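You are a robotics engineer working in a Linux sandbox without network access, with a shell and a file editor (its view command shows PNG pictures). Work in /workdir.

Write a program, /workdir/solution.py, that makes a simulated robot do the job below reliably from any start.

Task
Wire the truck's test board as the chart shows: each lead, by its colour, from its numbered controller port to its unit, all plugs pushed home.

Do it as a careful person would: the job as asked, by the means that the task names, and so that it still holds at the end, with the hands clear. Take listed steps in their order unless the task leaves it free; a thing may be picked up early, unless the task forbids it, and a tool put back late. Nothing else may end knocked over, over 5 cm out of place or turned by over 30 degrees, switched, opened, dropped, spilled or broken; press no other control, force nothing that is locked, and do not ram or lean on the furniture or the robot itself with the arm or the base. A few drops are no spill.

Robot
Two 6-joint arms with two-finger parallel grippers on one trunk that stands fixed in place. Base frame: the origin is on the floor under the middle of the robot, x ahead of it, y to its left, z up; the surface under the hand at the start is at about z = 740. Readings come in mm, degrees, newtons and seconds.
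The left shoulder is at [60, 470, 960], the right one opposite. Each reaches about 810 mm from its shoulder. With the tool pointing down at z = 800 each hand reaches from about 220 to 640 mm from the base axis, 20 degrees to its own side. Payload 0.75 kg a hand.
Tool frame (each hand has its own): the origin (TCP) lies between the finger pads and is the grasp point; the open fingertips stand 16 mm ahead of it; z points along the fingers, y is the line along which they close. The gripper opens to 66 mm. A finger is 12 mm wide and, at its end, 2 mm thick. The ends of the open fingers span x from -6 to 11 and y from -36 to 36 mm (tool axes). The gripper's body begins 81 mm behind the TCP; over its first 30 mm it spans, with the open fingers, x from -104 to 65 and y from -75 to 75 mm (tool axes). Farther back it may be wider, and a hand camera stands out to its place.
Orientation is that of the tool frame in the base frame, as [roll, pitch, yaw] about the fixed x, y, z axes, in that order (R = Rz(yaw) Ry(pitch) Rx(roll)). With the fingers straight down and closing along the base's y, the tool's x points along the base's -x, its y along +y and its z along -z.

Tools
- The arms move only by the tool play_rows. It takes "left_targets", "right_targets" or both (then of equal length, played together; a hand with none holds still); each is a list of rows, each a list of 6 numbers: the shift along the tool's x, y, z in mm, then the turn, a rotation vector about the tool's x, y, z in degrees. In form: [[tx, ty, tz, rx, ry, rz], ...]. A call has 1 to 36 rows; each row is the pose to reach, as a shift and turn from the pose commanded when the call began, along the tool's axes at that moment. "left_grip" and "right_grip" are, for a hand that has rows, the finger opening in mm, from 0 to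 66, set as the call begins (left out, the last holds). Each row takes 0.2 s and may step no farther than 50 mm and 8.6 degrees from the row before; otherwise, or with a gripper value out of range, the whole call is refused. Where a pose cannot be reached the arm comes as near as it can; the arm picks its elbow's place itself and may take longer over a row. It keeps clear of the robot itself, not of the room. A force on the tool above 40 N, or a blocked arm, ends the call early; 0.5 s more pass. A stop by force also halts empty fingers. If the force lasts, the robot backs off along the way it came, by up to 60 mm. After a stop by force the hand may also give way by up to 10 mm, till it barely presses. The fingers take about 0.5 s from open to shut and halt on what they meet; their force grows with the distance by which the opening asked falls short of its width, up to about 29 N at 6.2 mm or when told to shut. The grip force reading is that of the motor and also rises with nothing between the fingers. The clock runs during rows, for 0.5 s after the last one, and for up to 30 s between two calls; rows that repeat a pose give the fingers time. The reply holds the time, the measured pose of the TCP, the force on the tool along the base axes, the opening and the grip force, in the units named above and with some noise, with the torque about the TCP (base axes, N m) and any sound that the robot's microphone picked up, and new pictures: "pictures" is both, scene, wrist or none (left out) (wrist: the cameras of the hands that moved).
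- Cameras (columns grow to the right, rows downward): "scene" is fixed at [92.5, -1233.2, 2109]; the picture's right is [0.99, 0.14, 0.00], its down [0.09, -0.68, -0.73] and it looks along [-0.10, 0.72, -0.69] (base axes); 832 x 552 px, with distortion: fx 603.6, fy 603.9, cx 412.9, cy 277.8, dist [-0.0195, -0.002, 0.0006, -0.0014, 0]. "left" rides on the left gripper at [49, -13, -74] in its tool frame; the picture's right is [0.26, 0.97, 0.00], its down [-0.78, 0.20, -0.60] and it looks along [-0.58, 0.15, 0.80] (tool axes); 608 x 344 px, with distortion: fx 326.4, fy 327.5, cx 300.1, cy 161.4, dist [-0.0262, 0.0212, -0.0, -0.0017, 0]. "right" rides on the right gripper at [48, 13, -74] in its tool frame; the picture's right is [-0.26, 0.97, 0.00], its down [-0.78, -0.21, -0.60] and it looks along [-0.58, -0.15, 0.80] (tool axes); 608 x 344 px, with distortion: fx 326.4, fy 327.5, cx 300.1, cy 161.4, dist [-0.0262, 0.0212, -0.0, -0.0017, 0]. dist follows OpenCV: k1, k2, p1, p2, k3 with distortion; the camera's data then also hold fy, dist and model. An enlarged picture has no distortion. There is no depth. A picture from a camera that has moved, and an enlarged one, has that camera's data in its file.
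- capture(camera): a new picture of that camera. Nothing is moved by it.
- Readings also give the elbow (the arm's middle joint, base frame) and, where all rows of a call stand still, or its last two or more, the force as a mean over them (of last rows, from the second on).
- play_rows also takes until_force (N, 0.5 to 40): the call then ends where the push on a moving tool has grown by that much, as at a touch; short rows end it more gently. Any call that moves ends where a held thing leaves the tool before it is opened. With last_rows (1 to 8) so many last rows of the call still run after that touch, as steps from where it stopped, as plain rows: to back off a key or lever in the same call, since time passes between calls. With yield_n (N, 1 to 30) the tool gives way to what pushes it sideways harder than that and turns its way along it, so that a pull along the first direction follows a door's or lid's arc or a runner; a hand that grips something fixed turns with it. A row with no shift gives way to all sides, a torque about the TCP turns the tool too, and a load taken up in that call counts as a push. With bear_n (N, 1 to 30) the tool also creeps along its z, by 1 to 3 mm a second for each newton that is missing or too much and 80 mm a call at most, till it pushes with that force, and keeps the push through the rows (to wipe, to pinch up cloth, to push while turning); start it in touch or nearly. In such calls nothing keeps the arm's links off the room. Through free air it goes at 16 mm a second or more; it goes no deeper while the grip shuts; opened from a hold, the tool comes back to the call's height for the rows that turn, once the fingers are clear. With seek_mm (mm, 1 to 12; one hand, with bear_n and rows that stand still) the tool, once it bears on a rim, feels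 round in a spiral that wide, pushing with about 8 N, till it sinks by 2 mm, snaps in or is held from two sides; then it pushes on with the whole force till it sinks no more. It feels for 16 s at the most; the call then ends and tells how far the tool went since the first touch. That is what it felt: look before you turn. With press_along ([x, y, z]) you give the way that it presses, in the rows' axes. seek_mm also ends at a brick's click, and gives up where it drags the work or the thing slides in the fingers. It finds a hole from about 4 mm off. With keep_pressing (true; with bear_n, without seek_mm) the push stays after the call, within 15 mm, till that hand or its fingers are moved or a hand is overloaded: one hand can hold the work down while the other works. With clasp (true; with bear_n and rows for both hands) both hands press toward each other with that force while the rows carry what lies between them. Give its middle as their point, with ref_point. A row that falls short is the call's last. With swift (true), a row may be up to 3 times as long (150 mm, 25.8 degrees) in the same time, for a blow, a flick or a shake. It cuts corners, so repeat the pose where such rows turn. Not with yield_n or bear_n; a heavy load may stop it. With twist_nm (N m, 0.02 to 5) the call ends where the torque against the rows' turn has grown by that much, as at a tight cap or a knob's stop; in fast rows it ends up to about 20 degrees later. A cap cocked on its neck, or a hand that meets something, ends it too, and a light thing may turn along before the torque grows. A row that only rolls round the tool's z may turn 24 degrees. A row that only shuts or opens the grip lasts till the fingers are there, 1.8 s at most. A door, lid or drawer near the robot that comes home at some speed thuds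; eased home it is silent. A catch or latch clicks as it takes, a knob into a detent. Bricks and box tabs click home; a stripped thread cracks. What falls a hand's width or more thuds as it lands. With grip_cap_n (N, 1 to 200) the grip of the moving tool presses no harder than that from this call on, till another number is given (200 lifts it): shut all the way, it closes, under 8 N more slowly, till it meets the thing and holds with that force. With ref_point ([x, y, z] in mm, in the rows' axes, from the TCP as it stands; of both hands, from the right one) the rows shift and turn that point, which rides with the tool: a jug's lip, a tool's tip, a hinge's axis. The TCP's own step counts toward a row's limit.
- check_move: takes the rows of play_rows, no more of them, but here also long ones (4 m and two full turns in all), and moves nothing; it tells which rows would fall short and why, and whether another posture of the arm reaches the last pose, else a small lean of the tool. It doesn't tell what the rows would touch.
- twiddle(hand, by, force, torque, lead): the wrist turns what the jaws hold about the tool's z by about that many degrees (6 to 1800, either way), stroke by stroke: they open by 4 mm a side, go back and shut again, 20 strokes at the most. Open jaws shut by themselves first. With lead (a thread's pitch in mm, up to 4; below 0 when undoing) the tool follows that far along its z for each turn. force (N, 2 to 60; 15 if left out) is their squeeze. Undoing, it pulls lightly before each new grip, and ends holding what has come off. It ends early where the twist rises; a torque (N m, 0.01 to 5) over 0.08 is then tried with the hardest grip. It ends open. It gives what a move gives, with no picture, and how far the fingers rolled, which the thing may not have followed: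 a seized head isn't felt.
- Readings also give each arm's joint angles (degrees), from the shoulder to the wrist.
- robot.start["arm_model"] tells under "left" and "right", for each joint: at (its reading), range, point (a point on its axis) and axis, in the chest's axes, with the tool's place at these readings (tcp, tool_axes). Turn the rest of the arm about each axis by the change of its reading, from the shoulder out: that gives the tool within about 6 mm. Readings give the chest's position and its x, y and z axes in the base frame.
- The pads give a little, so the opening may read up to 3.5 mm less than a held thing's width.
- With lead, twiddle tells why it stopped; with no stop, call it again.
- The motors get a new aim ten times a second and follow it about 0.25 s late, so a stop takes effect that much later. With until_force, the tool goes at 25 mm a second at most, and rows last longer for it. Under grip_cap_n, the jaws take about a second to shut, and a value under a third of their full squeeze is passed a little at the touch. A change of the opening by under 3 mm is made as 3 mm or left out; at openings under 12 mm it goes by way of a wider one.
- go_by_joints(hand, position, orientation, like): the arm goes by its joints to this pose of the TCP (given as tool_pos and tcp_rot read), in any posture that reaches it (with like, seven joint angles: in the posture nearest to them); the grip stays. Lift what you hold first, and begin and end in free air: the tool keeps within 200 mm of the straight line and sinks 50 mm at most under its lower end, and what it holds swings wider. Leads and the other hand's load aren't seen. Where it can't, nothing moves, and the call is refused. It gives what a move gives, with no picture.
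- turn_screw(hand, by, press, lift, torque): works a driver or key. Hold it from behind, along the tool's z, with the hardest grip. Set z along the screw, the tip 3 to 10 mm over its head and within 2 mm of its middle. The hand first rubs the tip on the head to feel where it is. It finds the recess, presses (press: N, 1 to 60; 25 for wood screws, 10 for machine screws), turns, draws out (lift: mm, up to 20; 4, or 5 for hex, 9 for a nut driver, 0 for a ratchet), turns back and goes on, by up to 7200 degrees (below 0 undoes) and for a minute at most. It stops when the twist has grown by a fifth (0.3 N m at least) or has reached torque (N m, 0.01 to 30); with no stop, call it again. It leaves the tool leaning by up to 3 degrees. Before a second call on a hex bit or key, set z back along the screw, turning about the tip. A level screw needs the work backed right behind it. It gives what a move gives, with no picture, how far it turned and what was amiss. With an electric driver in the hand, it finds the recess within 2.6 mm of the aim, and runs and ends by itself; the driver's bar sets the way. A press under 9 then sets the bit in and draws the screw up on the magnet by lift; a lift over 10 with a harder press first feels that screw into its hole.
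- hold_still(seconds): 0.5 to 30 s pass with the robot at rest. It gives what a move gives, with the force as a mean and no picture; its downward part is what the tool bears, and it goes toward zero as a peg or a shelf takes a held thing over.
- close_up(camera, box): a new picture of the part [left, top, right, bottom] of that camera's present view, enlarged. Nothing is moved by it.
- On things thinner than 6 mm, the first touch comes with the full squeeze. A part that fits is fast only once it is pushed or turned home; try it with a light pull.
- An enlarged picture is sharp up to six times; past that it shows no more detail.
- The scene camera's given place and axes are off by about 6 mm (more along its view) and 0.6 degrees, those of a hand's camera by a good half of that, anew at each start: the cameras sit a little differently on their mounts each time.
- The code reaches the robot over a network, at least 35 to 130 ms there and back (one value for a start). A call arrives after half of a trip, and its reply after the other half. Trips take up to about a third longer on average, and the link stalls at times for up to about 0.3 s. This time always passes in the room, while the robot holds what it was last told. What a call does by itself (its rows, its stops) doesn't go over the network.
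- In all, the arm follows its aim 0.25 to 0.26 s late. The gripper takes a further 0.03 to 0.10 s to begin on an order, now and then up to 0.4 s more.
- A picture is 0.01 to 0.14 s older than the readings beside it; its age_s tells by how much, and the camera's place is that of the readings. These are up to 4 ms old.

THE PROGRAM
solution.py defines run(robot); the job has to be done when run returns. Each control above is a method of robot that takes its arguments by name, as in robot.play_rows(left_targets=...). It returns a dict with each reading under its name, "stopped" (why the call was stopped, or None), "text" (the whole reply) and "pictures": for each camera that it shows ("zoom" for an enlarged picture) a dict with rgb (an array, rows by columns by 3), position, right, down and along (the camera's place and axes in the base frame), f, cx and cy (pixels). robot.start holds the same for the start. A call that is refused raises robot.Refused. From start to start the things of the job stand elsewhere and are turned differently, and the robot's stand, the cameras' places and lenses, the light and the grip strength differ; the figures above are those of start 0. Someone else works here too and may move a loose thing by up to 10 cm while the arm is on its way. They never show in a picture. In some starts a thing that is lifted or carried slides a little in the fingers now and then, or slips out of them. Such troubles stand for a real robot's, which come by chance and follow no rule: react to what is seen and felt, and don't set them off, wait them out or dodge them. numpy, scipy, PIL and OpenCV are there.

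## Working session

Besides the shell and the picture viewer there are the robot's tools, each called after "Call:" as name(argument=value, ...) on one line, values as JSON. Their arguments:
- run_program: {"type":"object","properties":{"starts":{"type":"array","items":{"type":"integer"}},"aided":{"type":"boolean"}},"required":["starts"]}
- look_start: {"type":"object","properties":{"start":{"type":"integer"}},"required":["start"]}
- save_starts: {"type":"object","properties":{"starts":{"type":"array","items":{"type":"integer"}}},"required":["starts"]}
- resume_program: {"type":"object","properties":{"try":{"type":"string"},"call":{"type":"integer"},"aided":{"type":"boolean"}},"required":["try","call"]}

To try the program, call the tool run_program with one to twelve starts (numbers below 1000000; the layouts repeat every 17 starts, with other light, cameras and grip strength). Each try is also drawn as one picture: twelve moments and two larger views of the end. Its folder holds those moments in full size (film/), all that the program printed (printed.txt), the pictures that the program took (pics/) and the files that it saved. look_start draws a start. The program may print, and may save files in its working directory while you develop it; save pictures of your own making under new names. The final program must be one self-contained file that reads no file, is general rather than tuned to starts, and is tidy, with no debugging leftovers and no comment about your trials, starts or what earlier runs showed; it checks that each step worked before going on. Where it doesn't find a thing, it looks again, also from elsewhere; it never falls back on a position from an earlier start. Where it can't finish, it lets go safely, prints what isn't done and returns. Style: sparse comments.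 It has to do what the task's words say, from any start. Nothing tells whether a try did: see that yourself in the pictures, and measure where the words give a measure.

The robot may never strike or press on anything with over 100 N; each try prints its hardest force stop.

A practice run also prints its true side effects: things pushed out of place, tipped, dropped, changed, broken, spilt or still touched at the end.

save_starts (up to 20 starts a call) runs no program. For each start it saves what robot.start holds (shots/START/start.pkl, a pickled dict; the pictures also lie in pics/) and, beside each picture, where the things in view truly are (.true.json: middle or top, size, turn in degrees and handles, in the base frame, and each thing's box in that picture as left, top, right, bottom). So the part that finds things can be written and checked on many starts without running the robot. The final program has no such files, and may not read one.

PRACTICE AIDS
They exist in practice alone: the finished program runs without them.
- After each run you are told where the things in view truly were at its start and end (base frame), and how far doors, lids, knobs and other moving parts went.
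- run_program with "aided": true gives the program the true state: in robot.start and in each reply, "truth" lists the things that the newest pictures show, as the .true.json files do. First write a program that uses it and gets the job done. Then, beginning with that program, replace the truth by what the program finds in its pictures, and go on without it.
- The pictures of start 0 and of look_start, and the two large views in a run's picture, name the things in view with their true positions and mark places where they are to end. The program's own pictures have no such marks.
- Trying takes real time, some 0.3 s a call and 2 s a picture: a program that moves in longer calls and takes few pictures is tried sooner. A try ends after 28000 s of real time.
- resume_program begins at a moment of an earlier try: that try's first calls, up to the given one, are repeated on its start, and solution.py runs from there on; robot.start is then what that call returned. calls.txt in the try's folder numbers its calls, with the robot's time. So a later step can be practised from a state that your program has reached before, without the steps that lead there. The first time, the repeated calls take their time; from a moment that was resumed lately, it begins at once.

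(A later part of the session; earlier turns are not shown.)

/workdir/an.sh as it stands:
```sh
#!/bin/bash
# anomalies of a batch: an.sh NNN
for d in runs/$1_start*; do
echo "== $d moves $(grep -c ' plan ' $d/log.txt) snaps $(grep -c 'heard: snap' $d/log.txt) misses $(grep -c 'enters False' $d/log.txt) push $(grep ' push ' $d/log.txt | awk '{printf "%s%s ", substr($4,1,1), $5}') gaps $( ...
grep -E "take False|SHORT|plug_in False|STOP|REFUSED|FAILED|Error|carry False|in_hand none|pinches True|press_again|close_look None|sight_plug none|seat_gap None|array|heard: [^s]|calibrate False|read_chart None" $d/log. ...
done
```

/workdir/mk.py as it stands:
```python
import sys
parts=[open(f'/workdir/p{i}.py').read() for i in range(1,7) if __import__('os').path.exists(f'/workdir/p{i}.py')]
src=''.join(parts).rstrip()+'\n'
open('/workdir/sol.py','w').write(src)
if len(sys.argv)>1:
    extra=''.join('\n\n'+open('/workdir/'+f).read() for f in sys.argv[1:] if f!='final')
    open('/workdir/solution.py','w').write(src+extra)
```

Call:
run_program(starts=[175,174,151,192,191,168,190,149,145,209])

```text
start 175: the program ran to its end; ended at 940 s after 514 calls; force stops 0; side effects: none; picture: runs/060_start175/film.png
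truly, at the start (base frame, mm): orange lead middle [325.0, 30.0, 743.0]; orange plug middle [336.0, 203.0, 746.0], turned -80.0 degrees; orange plug middle [311.0, -142.0, 746.0], turned -95.0 degrees; yellow lead middle [314.0, -46.0, 743.0]; yellow plug middle [311.0, 127.0, 746.0], turned -73.0 degrees; yellow plug middle [314.0, -218.0, 746.0], turned -103.0 degrees; red lead middle [397.0, 10.0, 743.0]; red plug middle [383.0, 182.0, 746.0], turned -61.0 degrees; red plug middle [409.0, -162.0, 746.0], turned -114.0 degrees; blue lead middle [387.0, -119.0, 743.0]; blue plug middle [366.0, 52.0, 746.0], turned -63.0 degrees; blue plug middle [407.0, -291.0, 746.0], turned -101.0 degrees; test board middle [558.0, -62.0, 768.0], turned -92.0 degrees; printed battery cover middle [430.0, 310.0, 749.0], turned -85.0 degrees
truly, at the end (base frame, mm): orange lead middle [537.0, 31.0, 853.0]; orange plug middle [537.0, 153.0, 785.0], turned -15.0 degrees; orange plug middle [538.0, -80.0, 787.0], turned 103.0 degrees; yellow lead middle [531.0, 77.0, 837.0]; yellow plug middle [533.0, 68.0, 785.0], turned -17.0 degrees; yellow plug middle [541.0, -8.0, 786.0], turned -168.0 degrees; red lead middle [519.0, -101.0, 820.0]; red plug middle [524.0, -192.0, 785.0], turned 102.0 degrees; red plug middle [537.0, -116.0, 787.0], turned -168.0 degrees; blue lead middle [535.0, -172.0, 825.0]; blue plug middle [522.0, -276.0, 784.0], turned -4.0 degrees; blue plug middle [540.0, -45.0, 787.0], turned -81.0 degrees; spares box inner wall middle [316.0, 500.0, 741.0], turned to -0.0 degrees (shut 90.0, open 0.0); spares box wall top middle [345.0, 500.0, 741.0], turned to -0.0 degrees (shut 90.0, open 0.0); spares box front wall middle [375.0, 500.0, 741.0], turned to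 -0.0 degrees (shut 90.0, open 0.0); spares box right front ear middle [375.0, 387.0, 741.0], turned to -0.0 degrees (shut 90.0, open 0.0)
truly, parts that move: spares box right front ear turns from 90 (shut) to 0 (open) degrees: -0 at the start, -0 to -0 on the way, -0 at the end; spares box right side turns from 90 (shut) to 0 (open) degrees: -0 at the start, -0 to -0 on the way, -0 at the end; spares box right back ear turns from 90 (shut) to 0 (open) degrees: 0 at the start, 0 to 0 on the way, 0 at the end; spares box inner wall turns from 90 (shut) to 0 (open) degrees: -0 at the start, -0 to -0 on the way, -0 at the end; spares box front wall turns from 90 (shut) to 0 (open) degrees: -0 at the start, -0 to -0 on the way, -0 at the end; spares box wall top turns from 90 (shut) to 0 (open) degrees: -0 at the start, -0 to -0 on the way, -0 at the end
8 seated 1758s cpu 48s

start 174: the program ran to its end; ended at 903 s after 511 calls; force stops 0; side effects: none; picture: runs/060_start174/film.png
truly, at the start (base frame, mm): orange lead middle [340.0, 28.0, 743.0]; orange plug middle [290.0, 194.0, 746.0], turned -59.0 degrees; orange plug middle [385.0, -139.0, 746.0], turned -75.0 degrees; yellow lead middle [311.0, 50.0, 744.0]; yellow plug middle [329.0, 219.0, 746.0], turned -66.0 degrees; yellow plug middle [298.0, -119.0, 746.0], turned -166.0 degrees; red lead middle [350.0, 94.0, 744.0]; red plug middle [358.0, 265.0, 746.0], turned -26.0 degrees; red plug middle [302.0, -69.0, 746.0], turned -146.0 degrees; blue lead middle [373.0, -41.0, 743.0]; blue plug middle [367.0, 131.0, 746.0], turned -71.0 degrees; blue plug middle [369.0, -213.0, 746.0], turned -101.0 degrees; test board middle [501.0, 75.0, 768.0], turned -87.0 degrees;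 printed battery cover middle [380.0, 410.0, 749.0], turned -85.0 degrees; spares box right front ear middle [325.0, 487.0, 741.0], turned to -0.0 degrees (shut 90.0, open 0.0); spares box right side middle [414.0, 487.0, 741.0], turned to -0.0 degrees (shut 90.0, open 0.0)
truly, at the end (base frame, mm): orange lead middle [471.0, 158.0, 820.0]; orange plug middle [462.0, 288.0, 785.0], turned 102.0 degrees; yellow lead middle [496.0, 181.0, 869.0]; yellow plug middle [466.0, 204.0, 784.0], turned 1.0 degrees; yellow plug middle [480.0, 128.0, 787.0], turned 168.0 degrees; red lead middle [493.0, -27.0, 873.0]; red plug middle [479.0, -56.0, 785.0], turned -164.0 degrees; blue lead middle [485.0, -31.0, 852.0]; blue plug middle [481.0, 92.0, 786.0], turned -11.0 degrees; blue plug middle [482.0, -141.0, 785.0], turned 94.0 degrees; printed battery cover middle [380.0, 410.0, 749.0], turned -85.0 degrees; spares box right front ear middle [325.0, 487.0, 741.0], turned to -0.0 degrees (shut 90.0, open 0.0); trailer wheel middle [465.0, -556.0, 790.0], turned -90.0 degrees; spares box right side middle [414.0, 487.0, 741.0], turned to -0.0 degrees (shut 90.0, open 0.0); spares box front wall middle [325.0, 600.0, 741.0], turned to -0.0 degrees (shut 90.0, open 0.0); spares box wall top middle [295.0, 600.0, 741.0], turned to -0.0 degrees (shut 90.0, open 0.0)
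truly, parts that move: spares box right front ear turns from 90 (shut) to 0 (open) degrees: -0 at the start, -0 to -0 on the way, -0 at the end; spares box right side turns from 90 (shut) to 0 (open) degrees: -0 at the start, -0 to -0 on the way, -0 at the end; spares box front wall turns from 90 (shut) to 0 (open) degrees: -0 at the start, -0 to -0 on the way, -0 at the end; spares box right back ear turns from 90 (shut) to 0 (open) degrees: 0 at the start, 0 to 0 on the way, 0 at the end; spares box inner wall turns from 90 (shut) to 0 (open) degrees: -0 at the start, -0 to -0 on the way, -0 at the end; spares box wall top turns from 90 (shut) to 0 (open) degrees: -0 at the start, -0 to -0 on the way, -0 at the end
8 seated 1652s cpu 42s

start 151: the program ran to its end; ended at 976 s after 549 calls; force stops 0; side effects: none; picture: runs/060_start151/film.png
truly, at the start (base frame, mm): orange lead middle [334.0, 215.0, 743.0]; orange plug middle [316.0, 43.0, 746.0], turned -114.0 degrees; yellow lead middle [280.0, 140.0, 743.0]; yellow plug middle [271.0, 313.0, 746.0], turned -77.0 degrees; yellow plug middle [288.0, -32.0, 746.0], turned -106.0 degrees; red lead middle [382.0, 196.0, 743.0]; red plug middle [385.0, 369.0, 746.0], turned -67.0 degrees; red plug middle [377.0, 24.0, 746.0], turned -119.0 degrees; blue lead middle [360.0, 93.0, 743.0]; blue plug middle [350.0, 266.0, 746.0], turned -71.0 degrees; blue plug middle [367.0, -79.0, 746.0], turned -104.0 degrees; test board middle [494.0, 126.0, 768.0], turned -87.0 degrees; printed battery cover middle [380.0, 460.0, 749.0], turned -85.0 degrees; spares box right side middle [414.0, 537.0, 741.0], turned to -0.0 degrees (shut 90.0, open 0.0); spares box right front ear middle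 [325.0, 537.0, 741.0], turned to -0.0 degrees (shut 90.0, open 0.0); spares box right back ear middle [502.0, 537.0, 741.0], turned to 0.0 degrees (shut 90.0, open 0.0)
truly, at the end (base frame, mm): orange lead middle [466.0, 209.0, 815.0]; orange plug middle [477.0, 107.0, 787.0], turned -13.0 degrees; orange plug middle [456.0, 338.0, 784.0], turned -159.0 degrees; yellow lead middle [491.0, 242.0, 865.0]; yellow plug middle [460.0, 254.0, 785.0], turned 12.0 degrees; yellow plug middle [474.0, 178.0, 787.0], turned 168.0 degrees; red lead middle [496.0, 35.0, 856.0]; red plug middle [473.0, -6.0, 785.0], turned -15.0 degrees; red plug middle [479.0, 71.0, 787.0], turned 169.0 degrees; blue lead middle [484.0, 25.0, 853.0]; blue plug middle [475.0, 143.0, 787.0], turned -12.0 degrees; blue plug middle [476.0, -91.0, 785.0], turned -167.0 degrees; trailer wheel middle [465.0, -506.0, 790.0], turned -90.0 degrees; printed battery cover middle [380.0, 460.0, 749.0], turned -85.0 degrees; spares box right front ear middle [325.0, 537.0, 741.0], turned to -0.0 degrees (shut 90.0, open 0.0); spares box right side middle [414.0, 537.0, 741.0], turned to -0.0 degrees (shut 90.0, open 0.0)
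truly, parts that move: spares box right side turns from 90 (shut) to 0 (open) degrees: -0 at the start, -0 to -0 on the way, -0 at the end; spares box right front ear turns from 90 (shut) to 0 (open) degrees: -0 at the start, -0 to -0 on the way, -0 at the end; spares box right back ear turns from 90 (shut) to 0 (open) degrees: 0 at the start, 0 to 0 on the way, 0 at the end; spares box wall top turns from 90 (shut) to 0 (open) degrees: -0 at the start, -0 to -0 on the way, -0 at the end; spares box front wall turns from 90 (shut) to 0 (open) degrees: -0 at the start, -0 to -0 on the way, -0 at the end
8 seated 1807s cpu 43s

start 192: the program ran to its end; ended at 944 s after 537 calls; force stops 0; side effects: none; picture: runs/060_start192/film.png
truly, at the start (base frame, mm): orange lead middle [325.0, 30.0, 743.0]; orange plug middle [336.0, 203.0, 746.0], turned -80.0 degrees; orange plug middle [311.0, -142.0, 746.0], turned -95.0 degrees; yellow lead middle [314.0, -46.0, 743.0]; yellow plug middle [311.0, 127.0, 746.0], turned -73.0 degrees; yellow plug middle [314.0, -218.0, 746.0], turned -103.0 degrees; red lead middle [397.0, 10.0, 743.0]; red plug middle [383.0, 182.0, 746.0], turned -61.0 degrees; red plug middle [409.0, -162.0, 746.0], turned -114.0 degrees; blue lead middle [387.0, -119.0, 743.0]; blue plug middle [366.0, 52.0, 746.0], turned -63.0 degrees; blue plug middle [407.0, -291.0, 746.0], turned -101.0 degrees; test board middle [558.0, -62.0, 768.0], turned -92.0 degrees; printed battery cover middle [430.0, 310.0, 749.0], turned -85.0 degrees; spares box right front ear middle [375.0, 387.0, 741.0], turned to -0.0 degrees (shut 90.0, open 0.0)
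truly, at the end (base frame, mm): orange lead middle [536.0, 33.0, 854.0]; orange plug middle [537.0, 153.0, 785.0], turned -16.0 degrees; orange plug middle [539.0, -80.0, 787.0], turned 103.0 degrees; yellow lead middle [532.0, 78.0, 837.0]; yellow plug middle [533.0, 68.0, 784.0], turned -16.0 degrees; yellow plug middle [541.0, -8.0, 787.0], turned -168.0 degrees; red lead middle [519.0, -101.0, 819.0]; red plug middle [525.0, -191.0, 785.0], turned 100.0 degrees; red plug middle [538.0, -116.0, 787.0], turned -167.0 degrees; blue lead middle [535.0, -171.0, 825.0]; blue plug middle [522.0, -276.0, 785.0], turned -4.0 degrees; blue plug middle [540.0, -45.0, 787.0], turned -81.0 degrees; spares box inner wall middle [316.0, 500.0, 741.0], turned to -0.0 degrees (shut 90.0, open 0.0); spares box wall top middle [345.0, 500.0, 741.0], turned to -0.0 degrees (shut 90.0, open 0.0); spares box front wall middle [375.0, 500.0, 741.0], turned to -0.0 degrees (shut 90.0, open 0.0); spares box middle [464.0, 500.0, 741.0], turned -90.0 degrees
truly, parts that move: spares box right front ear turns from 90 (shut) to 0 (open) degrees: -0 at the start, -0 to -0 on the way, -0 at the end; spares box right side turns from 90 (shut) to 0 (open) degrees: -0 at the start, -0 to -0 on the way, -0 at the end; spares box right back ear turns from 90 (shut) to 0 (open) degrees: 0 at the start, 0 to 0 on the way, 0 at the end; spares box inner wall turns from 90 (shut) to 0 (open) degrees: -0 at the start, -0 to -0 on the way, -0 at the end; spares box wall top turns from 90 (shut) to 0 (open) degrees: -0 at the start, -0 to -0 on the way, -0 at the end; spares box front wall turns from 90 (shut) to 0 (open) degrees: -0 at the start, -0 to -0 on the way, -0 at the end
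8 seated 1766s cpu 50s

start 191: the program ran to its end; ended at 984 s after 555 calls; force stops 0; side effects: none; picture: runs/060_start191/film.png
truly, at the start (base frame, mm): orange lead middle [340.0, 28.0, 743.0]; orange plug middle [290.0, 194.0, 746.0], turned -68.0 degrees; orange plug middle [385.0, -138.0, 746.0], turned -75.0 degrees; yellow lead middle [312.0, 50.0, 744.0]; yellow plug middle [329.0, 219.0, 746.0], turned -67.0 degrees; yellow plug middle [299.0, -119.0, 746.0], turned -151.0 degrees; red lead middle [350.0, 94.0, 743.0]; red plug middle [358.0, 266.0, 746.0], turned -36.0 degrees; red plug middle [304.0, -69.0, 746.0], turned -155.0 degrees; blue lead middle [373.0, -41.0, 743.0]; blue plug middle [367.0, 131.0, 746.0], turned -71.0 degrees; blue plug middle [369.0, -213.0, 746.0], turned -105.0 degrees; printed battery cover middle [380.0, 410.0, 749.0], turned -85.0 degrees; test board middle [501.0, 75.0, 768.0], turned -87.0 degrees; spares box right front ear middle [325.0, 487.0, 741.0], turned to -0.0 degrees (shut 90.0, open 0.0); spares box right side middle [414.0, 487.0, 741.0], turned to -0.0 degrees (shut 90.0, open 0.0)
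truly, at the end (base frame, mm): orange lead middle [471.0, 159.0, 815.0]; orange plug middle [462.0, 289.0, 785.0], turned 100.0 degrees; yellow lead middle [495.0, 181.0, 870.0]; yellow plug middle [466.0, 204.0, 785.0], turned 2.0 degrees; yellow plug middle [480.0, 128.0, 787.0], turned 169.0 degrees; red lead middle [494.0, -26.0, 875.0]; red plug middle [479.0, -56.0, 785.0], turned -163.0 degrees; blue lead middle [484.0, -31.0, 852.0]; blue plug middle [481.0, 93.0, 787.0], turned -12.0 degrees; blue plug middle [482.0, -141.0, 785.0], turned 94.0 degrees; printed battery cover middle [380.0, 410.0, 749.0], turned -85.0 degrees; spares box right front ear middle [325.0, 487.0, 741.0], turned to -0.0 degrees (shut 90.0, open 0.0); trailer wheel middle [465.0, -556.0, 790.0], turned -90.0 degrees; spares box right side middle [414.0, 487.0, 741.0], turned to -0.0 degrees (shut 90.0, open 0.0); spares box front wall middle [324.0, 600.0, 741.0], turned to -0.0 degrees (shut 90.0, open 0.0); spares box wall top middle [295.0, 600.0, 741.0], turned to -0.0 degrees (shut 90.0, open 0.0)
truly, parts that move: spares box right front ear turns from 90 (shut) to 0 (open) degrees: -0 at the start, -0 to -0 on the way, -0 at the end; spares box right side turns from 90 (shut) to 0 (open) degrees: -0 at the start, -0 to -0 on the way, -0 at the end; spares box front wall turns from 90 (shut) to 0 (open) degrees: -0 at the start, -0 to -0 on the way, -0 at the end; spares box right back ear turns from 90 (shut) to 0 (open) degrees: 0 at the start, 0 to 0 on the way, 0 at the end; spares box inner wall turns from 90 (shut) to 0 (open) degrees: -0 at the start, -0 to -0 on the way, -0 at the end; spares box wall top turns from 90 (shut) to 0 (open) degrees: -0 at the start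, -0 to -0 on the way, -0 at the end
8 seated 1787s cpu 43s

start 168: the program ran to its end; ended at 986 s after 532 calls; force stops 0; side effects: none; picture: runs/060_start168/film.png
truly, at the start (base frame, mm): orange lead middle [334.0, 215.0, 743.0]; orange plug middle [349.0, 387.0, 746.0], turned -86.0 degrees; orange plug middle [316.0, 43.0, 746.0], turned -114.0 degrees; yellow lead middle [280.0, 140.0, 743.0]; yellow plug middle [271.0, 313.0, 746.0], turned -77.0 degrees; yellow plug middle [288.0, -32.0, 746.0], turned -106.0 degrees; red lead middle [382.0, 196.0, 743.0]; red plug middle [385.0, 369.0, 746.0], turned -67.0 degrees; red plug middle [377.0, 24.0, 746.0], turned -119.0 degrees; blue lead middle [360.0, 93.0, 743.0]; blue plug middle [350.0, 266.0, 746.0], turned -70.0 degrees; blue plug middle [367.0, -79.0, 746.0], turned -104.0 degrees; test board middle [494.0, 126.0, 768.0], turned -87.0 degrees; printed battery cover middle [380.0, 460.0, 749.0], turned -85.0 degrees; wiring chart middle [750.0, 119.0, 873.0], turned -74.0 degrees; spares box right front ear middle [325.0, 537.0, 741.0], turned to -0.0 degrees (shut 90.0, open 0.0)
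truly, at the end (base frame, mm): orange lead middle [467.0, 207.0, 815.0]; orange plug middle [477.0, 107.0, 787.0], turned -14.0 degrees; orange plug middle [456.0, 339.0, 785.0], turned -147.0 degrees; yellow lead middle [492.0, 244.0, 864.0]; yellow plug middle [460.0, 254.0, 784.0], turned 12.0 degrees; yellow plug middle [474.0, 179.0, 786.0], turned 169.0 degrees; red lead middle [487.0, -10.0, 822.0]; red plug middle [472.0, -6.0, 784.0], turned -14.0 degrees; red plug middle [479.0, 71.0, 786.0], turned 167.0 degrees; blue lead middle [484.0, 26.0, 853.0]; blue plug middle [475.0, 143.0, 787.0], turned -11.0 degrees; blue plug middle [476.0, -90.0, 785.0], turned -166.0 degrees; trailer wheel middle [465.0, -506.0, 790.0], turned -90.0 degrees; printed battery cover middle [380.0, 460.0, 749.0], turned -85.0 degrees; spares box right side middle [414.0, 537.0, 741.0], turned to -0.0 degrees (shut 90.0, open 0.0); wheel cradle middle [465.0, -535.0, 751.0], turned -90.0 degrees
truly, parts that move: spares box right front ear turns from 90 (shut) to 0 (open) degrees: -0 at the start, -0 to -0 on the way, -0 at the end; spares box right side turns from 90 (shut) to 0 (open) degrees: -0 at the start, -0 to -0 on the way, -0 at the end; spares box front wall turns from 90 (shut) to 0 (open) degrees: -0 at the start, -0 to -0 on the way, -0 at the end; spares box right back ear turns from 90 (shut) to 0 (open) degrees: 0 at the start, 0 to 0 on the way, 0 at the end; spares box inner wall turns from 90 (shut) to 0 (open) degrees: -0 at the start, -0 to -0 on the way, -0 at the end
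8 seated 1710s cpu 41s

start 190: the program ran to its end; ended at 1179 s after 605 calls; force stops 0; side effects: none; picture: runs/060_start190/film.png
truly, at the start (base frame, mm): orange lead middle [343.0, 144.0, 743.0]; orange plug middle [333.0, 316.0, 746.0], turned -77.0 degrees; orange plug middle [352.0, -29.0, 746.0], turned -106.0 degrees; yellow lead middle [325.0, -37.0, 743.0]; yellow plug middle [299.0, 134.0, 746.0], turned -72.0 degrees; yellow plug middle [349.0, -207.0, 746.0], turned -101.0 degrees; red lead middle [408.0, 74.0, 743.0]; red plug middle [371.0, 241.0, 746.0], turned -38.0 degrees; red plug middle [450.0, -93.0, 746.0], turned -80.0 degrees; blue lead middle [419.0, -77.0, 743.0]; blue plug middle [452.0, 92.0, 746.0], turned -83.0 degrees; blue plug middle [384.0, -246.0, 746.0], turned -111.0 degrees; test board middle [555.0, 52.0, 768.0], turned -89.0 degrees; printed battery cover middle [430.0, 360.0, 749.0], turned -85.0 degrees
truly, at the end (base frame, mm): orange lead middle [545.0, 158.0, 847.0]; orange plug middle [524.0, 266.0, 784.0], turned 98.0 degrees; yellow lead middle [510.0, 91.0, 815.0]; yellow plug middle [536.0, 106.0, 787.0], turned -12.0 degrees; yellow plug middle [525.0, 181.0, 785.0], turned 88.0 degrees; red lead middle [545.0, 11.0, 816.0]; red plug middle [528.0, -78.0, 785.0], turned 52.0 degrees; red plug middle [537.0, -2.0, 786.0], turned 165.0 degrees; blue lead middle [518.0, -34.0, 824.0]; blue plug middle [528.0, -164.0, 785.0], turned 5.0 degrees; blue plug middle [536.0, 70.0, 787.0], turned -150.0 degrees; spares box right front ear middle [375.0, 437.0, 741.0], turned to -0.0 degrees (shut 90.0, open 0.0); spares box inner wall middle [316.0, 550.0, 741.0], turned to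 -0.0 degrees (shut 90.0, open 0.0); spares box wall top middle [345.0, 550.0, 741.0], turned to -0.0 degrees (shut 90.0, open 0.0); spares box front wall middle [374.0, 550.0, 741.0], turned to -0.0 degrees (shut 90.0, open 0.0); printed battery cover middle [430.0, 360.0, 749.0], turned -85.0 degrees
truly, parts that move: spares box right front ear turns from 90 (shut) to 0 (open) degrees: -0 at the start, -0 to -0 on the way, -0 at the end; spares box right side turns from 90 (shut) to 0 (open) degrees: -0 at the start, -0 to -0 on the way, -0 at the end; spares box right lid wing turns from 90 (shut) to 0 (open) degrees: 0 at the start, 0 to 0 on the way, 0 at the end; spares box right back ear turns from 90 (shut) to 0 (open) degrees: 0 at the start, 0 to 0 on the way, 0 at the end; spares box inner wall turns from 90 (shut) to 0 (open) degrees: -0 at the start, -0 to -0 on the way, -0 at the end; spares box front wall turns from 90 (shut) to 0 (open) degrees: -0 at the start, -0 to -0 on the way, -0 at the end; spares box wall top turns from 90 (shut) to 0 (open) degrees: -0 at the start, -0 to -0 on the way, -0 at the end
8 seated 1924s cpu 57s

start 149: the program ran to its end; ended at 977 s after 542 calls; force stops 0; side effects: none; picture: runs/060_start149/film.png
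truly, at the start (base frame, mm): orange lead middle [253.0, 130.0, 743.0]; yellow lead middle [280.0, 57.0, 743.0]; yellow plug middle [265.0, 229.0, 746.0], turned -75.0 degrees; red lead middle [378.0, 159.0, 743.0]; red plug middle [385.0, 332.0, 746.0], turned -68.0 degrees; red plug middle [369.0, -13.0, 746.0], turned -121.0 degrees; blue lead middle [350.0, 18.0, 743.0]; blue plug middle [331.0, 190.0, 746.0], turned -64.0 degrees; blue plug middle [368.0, -154.0, 746.0], turned -101.0 degrees; printed battery cover middle [380.0, 410.0, 749.0], turned -85.0 degrees; test board middle [522.0, 38.0, 768.0], turned -91.0 degrees; spares box right side middle [414.0, 487.0, 741.0], turned to -0.0 degrees (shut 90.0, open 0.0); spares box right front ear middle [325.0, 487.0, 741.0], turned to -0.0 degrees (shut 90.0, open 0.0); spares box right back ear middle [502.0, 487.0, 741.0], turned to 0.0 degrees (shut 90.0, open 0.0)
truly, at the end (base frame, mm): orange lead middle [504.0, 144.0, 850.0]; orange plug middle [495.0, 253.0, 785.0], turned 88.0 degrees; yellow lead middle [520.0, 157.0, 865.0]; yellow plug middle [495.0, 169.0, 784.0], turned -2.0 degrees; yellow plug middle [504.0, 92.0, 787.0], turned 165.0 degrees; red lead middle [530.0, -77.0, 847.0]; blue lead middle [508.0, -55.0, 850.0]; blue plug middle [504.0, 56.0, 787.0], turned 76.0 degrees; blue plug middle [492.0, -177.0, 785.0], turned -177.0 degrees; printed battery cover middle [380.0, 410.0, 749.0], turned -85.0 degrees; spares box right front ear middle [325.0, 487.0, 741.0], turned to -0.0 degrees (shut 90.0, open 0.0); trailer wheel middle [465.0, -556.0, 790.0], turned -90.0 degrees; spares box right side middle [414.0, 487.0, 741.0], turned to -0.0 degrees (shut 90.0, open 0.0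); spares box front wall middle [325.0, 600.0, 741.0], turned to -0.0 degrees (shut 90.0, open 0.0); spares box wall top middle [295.0, 600.0, 741.0], turned to -0.0 degrees (shut 90.0, open 0.0); spares box inner wall middle [266.0, 600.0, 741.0], turned to -0.0 degrees (shut 90.0, open 0.0)
truly, parts that move: spares box right side turns from 90 (shut) to 0 (open) degrees: -0 at the start, -0 to -0 on the way, -0 at the end; spares box right front ear turns from 90 (shut) to 0 (open) degrees: -0 at the start, -0 to -0 on the way, -0 at the end; spares box right back ear turns from 90 (shut) to 0 (open) degrees: 0 at the start, 0 to 0 on the way, 0 at the end; spares box front wall turns from 90 (shut) to 0 (open) degrees: -0 at the start, -0 to -0 on the way, -0 at the end; spares box wall top turns from 90 (shut) to 0 (open) degrees: -0 at the start, -0 to -0 on the way, -0 at the end; spares box right lid wing turns from 90 (shut) to 0 (open) degrees: 0 at the start, 0 to 0 on the way, 0 at the end; spares box inner wall turns from 90 (shut) to 0 (open) degrees: -0 at the start, -0 to -0 on the way, -0 at the end
8 seated 1664s cpu 50s

start 145: the program ran to its end; ended at 936 s after 507 calls; force stops 0; side effects: none; picture: runs/060_start145/film.png
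truly, at the start (base frame, mm): orange lead middle [354.0, -1.0, 743.0]; orange plug middle [344.0, 172.0, 746.0], turned -38.0 degrees; orange plug middle [370.0, -173.0, 746.0], turned -171.0 degrees; yellow lead middle [324.0, -73.0, 743.0]; yellow plug middle [282.0, 95.0, 746.0], turned -62.0 degrees; yellow plug middle [363.0, -241.0, 746.0], turned -109.0 degrees; red lead middle [396.0, -78.0, 743.0]; red plug middle [377.0, 94.0, 746.0], turned -9.0 degrees; red plug middle [412.0, -250.0, 746.0], turned -160.0 degrees; blue lead middle [417.0, -142.0, 743.0]; blue plug middle [401.0, 30.0, 746.0], turned -56.0 degrees; blue plug middle [438.0, -314.0, 746.0], turned -103.0 degrees; test board middle [571.0, -86.0, 768.0], turned -85.0 degrees; printed battery cover middle [430.0, 260.0, 749.0], turned -85.0 degrees
truly, at the end (base frame, mm): orange lead middle [537.0, 3.0, 852.0]; orange plug middle [524.0, 126.0, 785.0], turned -11.0 degrees; orange plug middle [553.0, -106.0, 787.0], turned 109.0 degrees; yellow lead middle [551.0, 37.0, 865.0]; yellow plug middle [531.0, 41.0, 785.0], turned 80.0 degrees; yellow plug middle [548.0, -34.0, 787.0], turned -165.0 degrees; red lead middle [575.0, -190.0, 873.0]; red plug middle [556.0, -142.0, 787.0], turned 18.0 degrees; red plug middle [553.0, -219.0, 785.0], turned -173.0 degrees; blue lead middle [543.0, -195.0, 834.0]; blue plug middle [560.0, -303.0, 785.0], turned -9.0 degrees; blue plug middle [550.0, -70.0, 787.0], turned -163.0 degrees; spares box inner wall middle [316.0, 450.0, 741.0], turned to -0.0 degrees (shut 90.0, open 0.0); spares box front wall middle [374.0, 450.0, 741.0], turned to -0.0 degrees (shut 90.0, open 0.0); spares box right front ear middle [375.0, 337.0, 741.0], turned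 to -0.0 degrees (shut 90.0, open 0.0); spares box middle [464.0, 450.0, 741.0], turned -90.0 degrees
truly, parts that move: spares box right front ear turns from 90 (shut) to 0 (open) degrees: -0 at the start, -0 to -0 on the way, -0 at the end; spares box right side turns from 90 (shut) to 0 (open) degrees: -0 at the start, -0 to -0 on the way, -0 at the end; spares box inner wall turns from 90 (shut) to 0 (open) degrees: -0 at the start, -0 to -0 on the way, -0 at the end; spares box right back ear turns from 90 (shut) to 0 (open) degrees: 0 at the start, 0 to 0 on the way, 0 at the end; spares box right lid wing turns from 90 (shut) to 0 (open) degrees: 0 at the start, 0 to 0 on the way, 0 at the end; spares box left front ear turns from 90 (shut) to 0 (open) degrees: -0 at the start, -0 to -0 on the way, -0 at the end; spares box left side turns from 90 (shut) to 0 (open) degrees: -0 at the start, -0 to -0 on the way, -0 at the end; spares box front wall turns from 90 (shut) to 0 (open) degrees: -0 at the start, -0 to -0 on the way, -0 at the end
8 seated 1629s cpu 40s

start 209: the program ran to its end; ended at 932 s after 512 calls; force stops 0; side effects: none; picture: runs/060_start209/film.png
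truly, at the start (base frame, mm): orange lead middle [325.0, 30.0, 743.0]; orange plug middle [336.0, 203.0, 746.0], turned -80.0 degrees; orange plug middle [311.0, -142.0, 746.0], turned -95.0 degrees; yellow lead middle [314.0, -46.0, 743.0]; yellow plug middle [311.0, 127.0, 746.0], turned -73.0 degrees; yellow plug middle [314.0, -218.0, 746.0], turned -103.0 degrees; red lead middle [397.0, 10.0, 743.0]; red plug middle [383.0, 182.0, 746.0], turned -61.0 degrees; red plug middle [409.0, -162.0, 746.0], turned -114.0 degrees; blue lead middle [387.0, -119.0, 743.0]; blue plug middle [366.0, 52.0, 746.0], turned -63.0 degrees; blue plug middle [407.0, -291.0, 746.0], turned -101.0 degrees; printed battery cover middle [430.0, 310.0, 749.0], turned -85.0 degrees; test board middle [558.0, -62.0, 768.0], turned -92.0 degrees; spares box right front ear middle [375.0, 387.0, 741.0], turned to -0.0 degrees (shut 90.0, open 0.0); spares box right side middle [464.0, 387.0, 741.0], turned to -0.0 degrees (shut 90.0, open 0.0)
truly, at the end (base frame, mm): orange lead middle [536.0, 32.0, 853.0]; orange plug middle [537.0, 154.0, 785.0], turned -16.0 degrees; orange plug middle [539.0, -80.0, 787.0], turned 105.0 degrees; yellow lead middle [532.0, 77.0, 838.0]; yellow plug middle [533.0, 69.0, 785.0], turned -17.0 degrees; yellow plug middle [541.0, -8.0, 786.0], turned -171.0 degrees; red lead middle [520.0, -101.0, 819.0]; red plug middle [525.0, -191.0, 785.0], turned 102.0 degrees; red plug middle [538.0, -116.0, 787.0], turned -168.0 degrees; blue lead middle [536.0, -171.0, 824.0]; blue plug middle [523.0, -276.0, 785.0], turned -2.0 degrees; blue plug middle [540.0, -44.0, 786.0], turned -80.0 degrees; spares box inner wall middle [316.0, 500.0, 741.0], turned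 to -0.0 degrees (shut 90.0, open 0.0); spares box wall top middle [345.0, 500.0, 741.0], turned to -0.0 degrees (shut 90.0, open 0.0); spares box front wall middle [375.0, 500.0, 741.0], turned to -0.0 degrees (shut 90.0, open 0.0); spares box right front ear middle [375.0, 387.0, 741.0], turned to -0.0 degrees (shut 90.0, open 0.0)
truly, parts that move: spares box right front ear turns from 90 (shut) to 0 (open) degrees: -0 at the start, -0 to -0 on the way, -0 at the end; spares box right side turns from 90 (shut) to 0 (open) degrees: -0 at the start, -0 to -0 on the way, -0 at the end; spares box right back ear turns from 90 (shut) to 0 (open) degrees: 0 at the start, 0 to 0 on the way, 0 at the end; spares box wall top turns from 90 (shut) to 0 (open) degrees: -0 at the start, -0 to -0 on the way, -0 at the end; spares box right lid wing turns from 90 (shut) to 0 (open) degrees: 0 at the start, 0 to 0 on the way, 0 at the end; spares box inner wall turns from 90 (shut) to 0 (open) degrees: -0 at the start, -0 to -0 on the way, -0 at the end; spares box front wall turns from 90 (shut) to 0 (open) degrees: -0 at the start, -0 to -0 on the way, -0 at the end; spares box left front ear turns from 90 (shut) to 0 (open) degrees: -0 at the start, -0 to -0 on the way, -0 at the end
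8 seated 1734s cpu 48s
```

```bash
cd /workdir; W=100 ./an.sh 060 | grep -v "array" | head -60; grep -c "replug" runs/060_*/log.txt | tr '\n' ' '
```

```text
== runs/060_start145 moves 8 snaps 8 misses 1 push T21 T21 T21 T21 T21 T21 T21 T21  gaps 0.2 0.2 0.5 -0.1 0.5 0.3 -0.1 0.3 
== runs/060_start149 moves 9 snaps 8 misses 1 push T21 T21 T21 T21 T21 T21 T21 T21  gaps 0.3 -0.0 0.1 0.0 0.3 0.3 -0.3 0.0 
== runs/060_start151 moves 10 snaps 8 misses 0 push T21 T21 T21 T21 T21 T21 T21 T21  gaps -0.2 -0.2 0.1 0.2 0.4 0.5 -0.2 0.4 
[367 v107] sight_plug none 0.81/56 0.24/12
[397 v114] sight_plug none 0.84/64 0.39/7
== runs/060_start168 moves 8 snaps 8 misses 1 push T21 T21 T21 T21 T21 T21 T21 T21  gaps -0.5 -0.3 -0.1 -0.1 0.2 0.4 1.2 0.3 -0.2 0.5 
[218 v69] seat_gap None 0.92/240 0.47/52 0.47/52 0.31/34 0.21/23 
[361 v106] sight_plug none 0.81/39 0.54/20
[524 v138] press_again 1 1.195777956170673 ()
== runs/060_start174 moves 9 snaps 8 misses 0 push T21 T21 T21 T21 T21 T21 T21 T21  gaps -0.3 0.1 0.1 0.2 -0.3 0.5 -0.6 0.6 
[54 v24] read_chart None
[62 v26] read_chart None
== runs/060_start175 moves 9 snaps 8 misses 0 push T21 T21 T21 T21 T21 T21 T21 T21  gaps 0.2 0.2 0.5 0.0 0.5 -0.0 -0.3 0.5 
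== runs/060_start190 moves 12 snaps 8 misses 0 push T21 T21 T21 T21 T21 T21 T21 T21  gaps -0.4 0.5 -0.0 -0.2 0.3 0.4 -0.0 0.0 
[54 v24] read_chart None
[58 v25] read_chart None
[62 v26] read_chart None
[66 v27] read_chart None
== runs/060_start191 moves 9 snaps 8 misses 3 push T21 T21 T21 T21 T21 T21 T21 T21  gaps -0.5 0.1 -0.1 0.2 0.1 0.4 -0.2 0.5 
[54 v24] read_chart None
[62 v26] read_chart None
[66 v27] read_chart None
== runs/060_start192 moves 9 snaps 8 misses 2 push T21 T21 T21 T21 T21 T21 T21 T21  gaps -0.2 0.4 0.1 0.6 -0.1 0.5 0.0 -0.3 0.4 
== runs/060_start209 moves 9 snaps 8 misses 0 push T21 T21 T21 T21 T21 T21 T21 T21  gaps 0.7 0.4 0.4 0.2 0.2 -0.0 -0.2 0.6 
runs/060_start145/log.txt:0 runs/060_start149/log.txt:0 runs/060_start151/log.txt:0 runs/060_start168/log.txt:0 runs/060_start174/log.txt:0 runs/060_start175/log.txt:0 runs/060_start190/log.txt:0 runs/060_start191/log.txt:0 runs/060_start192/log.txt:0 runs/060_start209/log.txt:0 
```

```bash
cd /workdir && python mk.py final && md5sum solution.py && wc -l solution.py && awk 'length>100' solution.py | head; grep -n "print(\|open(\|pickle\|truth\|start [0-9]" solution.py; python -m pyflakes solution.py 2>&1 | head; sed -n 1,18p solution.py; sed -n '/    def take_seated/,/    def inspect/p;/    def finish/,$p' solution.py
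```

```text
5051d0fb581976515908bdb7f32c73e4  solution.py
1820 solution.py
1818:        print('Not done:', failure)
python3.13: No module named pyflakes
"""Wires the truck's test board as its chart shows.

One hand takes a plug off the table and stands it over its socket, the other hand's camera
lines it up, and the plug is pushed home. Units: mm, degrees, newtons.
"""
import copy
import itertools
from collections import namedtuple

import cv2
import numpy as np
from numpy.linalg import inv, norm

# ---------------------------------------------------------------- geometry

UP = np.array([0., 0., 1.])


    def take_seated(self, socket, gap):
        """Takes hold of a plug that stands some gap above home. Gives arm and grip, or None."""
        plug, hold = self.seated.pop(socket), held(28)
        arm = min(self.arms, key=lambda arm: self.insertion(arm, socket, hold))
        cost, azimuth = self.insertion(arm, socket, hold)
        self.seated[socket] = plug
        pose = shifted(self.board @ upright(socket, azimuth), gap * UP)
        above = shifted(self.way_out(pose @ inv(hold), pose)[-1], 90 * UP)
        self.park(self.other(arm))
        if cost == np.inf or not self.travel(arm, arm.inverse(above), 44):
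            return None
        grip = self.regrasp(arm, plug._replace(pose=pose), hold)
        if grip is None:
            self.leave(arm, socket)
            return None
        self.seated[socket] = plug._replace(pose=upright(socket, azimuth))
        return arm, grip

    def leave(self, arm, socket):
        self.let_go(arm, self.board @ self.seated[socket].pose)
        self.rise(arm)

    def press_again(self, socket, gap, twists):
        """Pushes a proud plug once more. Twisting it first frees a lead that is caught under it."""
        taken = self.take_seated(socket, gap)
        if taken is None:
            return
        arm, grip = taken
        start, axis = arm.pose, frame(place(arm.pose, grip[:3, 3]))
        azimuth = heading(-self.seated[socket].pose[:3, 2])
        for twist in np.clip(twists, min(0, -36 - azimuth), max(0, 36 - azimuth)):
            for angle in (twist, twist / 2):
                if arm.move(pivoted(start, axis, (0, 0, angle)), pace=6, learn=False):
                    break
        if gap > 3:
            self.push(arm, grip)
        else:
            for force in (12, 21, 1):
                arm.press([shifted(arm.pose, -UP * (force > 1))], force)
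        self.leave(arm, socket)

    def inspect(self, socket):
    def finish(self, move, grip):
        """Plugs a held plug in, or else lays it on the table."""
        detour = move.socket is None
        if detour or not self.deliver(move, grip):
            spots = [spot for _, spot in self.resting_places(move.plug, {})]
            spots = [move.spot] * detour + spots + [move.plug.pose]
            self.lay_down(move.arm, spots, held(*move.style))

    def replug(self, socket):
        """Pulls a plug and plugs it in anew. A hoist brings a stray other end back to the table."""
        taken = self.take_seated(socket, 0)
        if taken is None:
            return
        arm, grip = taken
        if not self.pull(arm, grip):
            self.leave(arm, socket)
            return
        arm.lift(30)
        spot = flat(HOIST_X, arm.pose[1, 3] / 2 + 100 * arm.side, self.level + 6, 180)
        if self.lacks(self.seated[socket].colour):
            for height, rise in ((460, 60), (180, 0)):
                tool = frame(spot[:3, 3] + height * UP, arm.pose[:3, :3])
                arm.follow(arm.swing(arm.q, arm.inverse(tool), rise), pace=12)
        plug = self.seated.pop(socket)._replace(pose=spot)
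        self.finish(Move(0, arm, plug, (28,), socket, None), grip)

    def wire(self):
        """Plugs in all leads and looks them over. Gives the sockets that aren't done."""
        side, doubtful, replugged = 1, [], []
        for _ in range(MOST_MOVES):
            if not self.free_sockets():
                in_line = sorted(SOCKETS, key=lambda socket: SOCKETS[socket][1])
                doubtful = [socket for socket in in_line if not self.confirm(socket)]
            move = self.next_move(side) if self.free_sockets() else None
            if move is not None:
                self.tried.append(move)
                side, grip = move.arm.side, self.take(move)
                if grip is not None:
                    self.finish(move, grip)
                continue
            stuck = [socket for socket, plug in self.seated.items() if replugged.count(socket) < 2
                     and (socket in doubtful or self.lacks(plug.colour))]
            if not stuck:
                break
            replugged.append(stuck[0])
            self.replug(stuck[0])
        return doubtful + self.free_sockets()

    def work(self):
        """Does the job. Gives what isn't done."""
        if not any(self.calibrate() for _ in range(3)):
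            return ['the test board was not found, so no lead is plugged in']
        self.wiring = self.read_chart()
        if not self.wiring:
            return ['the chart could not be read, so no lead is plugged in']
        undone = self.wire()
        return [f'the {colour} lead is not home in {name}'
                for colour, (port, unit) in self.wiring.items()
                for socket, name in ((port, f'port {port}'), (unit, f'the {unit} unit'))
                if socket in undone]


def run(robot):
    job = Job(robot)
    for failure in job.work():
        print('Not done:', failure)
    for arm in job.arms:
        job.park(arm)
```

```bash
cd /workdir && md5sum solution.py && wc -l solution.py && python -c "import ast;ast.parse(open('solution.py').read());print('ok')" && grep -n "open(\|print(" solution.py | head -20 && ls
```

```text
5051d0fb581976515908bdb7f32c73e4  solution.py
1820 solution.py
ok
1818:        print('Not done:', failure)
an.sh
ba0.py
ba1.py
cal.py
cases.pkl
cl.py
cov.pkl
cov.py
dev.py
dev2.py
dev3.py
e1.py
e10.py
e11.py
e12.py
e13.py
e14.py
e2.py
e3.py
e4.py
e5.py
e6.py
e7.py
e8.py
e9.py
ed.py
ed1.py
grid.py
hover.pkl
lg.sh
lib0.py
lib1.py
log.txt
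mk.py
mont.py
off.py
old
p1.py
p2.py
p3.py
p4.py
p5.py
p6.py
pics
pinch
pinchpairs.pkl
plot.py
runs
shots
sol.py
solution.py
start0
t.py
t1.py
t10.py
t11.py
t12.py
t13.py
t14.pkl
t14.py
t15.py
t16.py
t17.py
t18.py
t19.py
t2.py
t20.py
t21.py
t22.py
t23.py
t24.py
t25.py
t26.py
t3.py
t4.py
t5.py
t6.py
t7.pkl
t7.py
t8.py
t9.py
v
vw.py
wind.pkl
wind.py
wind2.py
```

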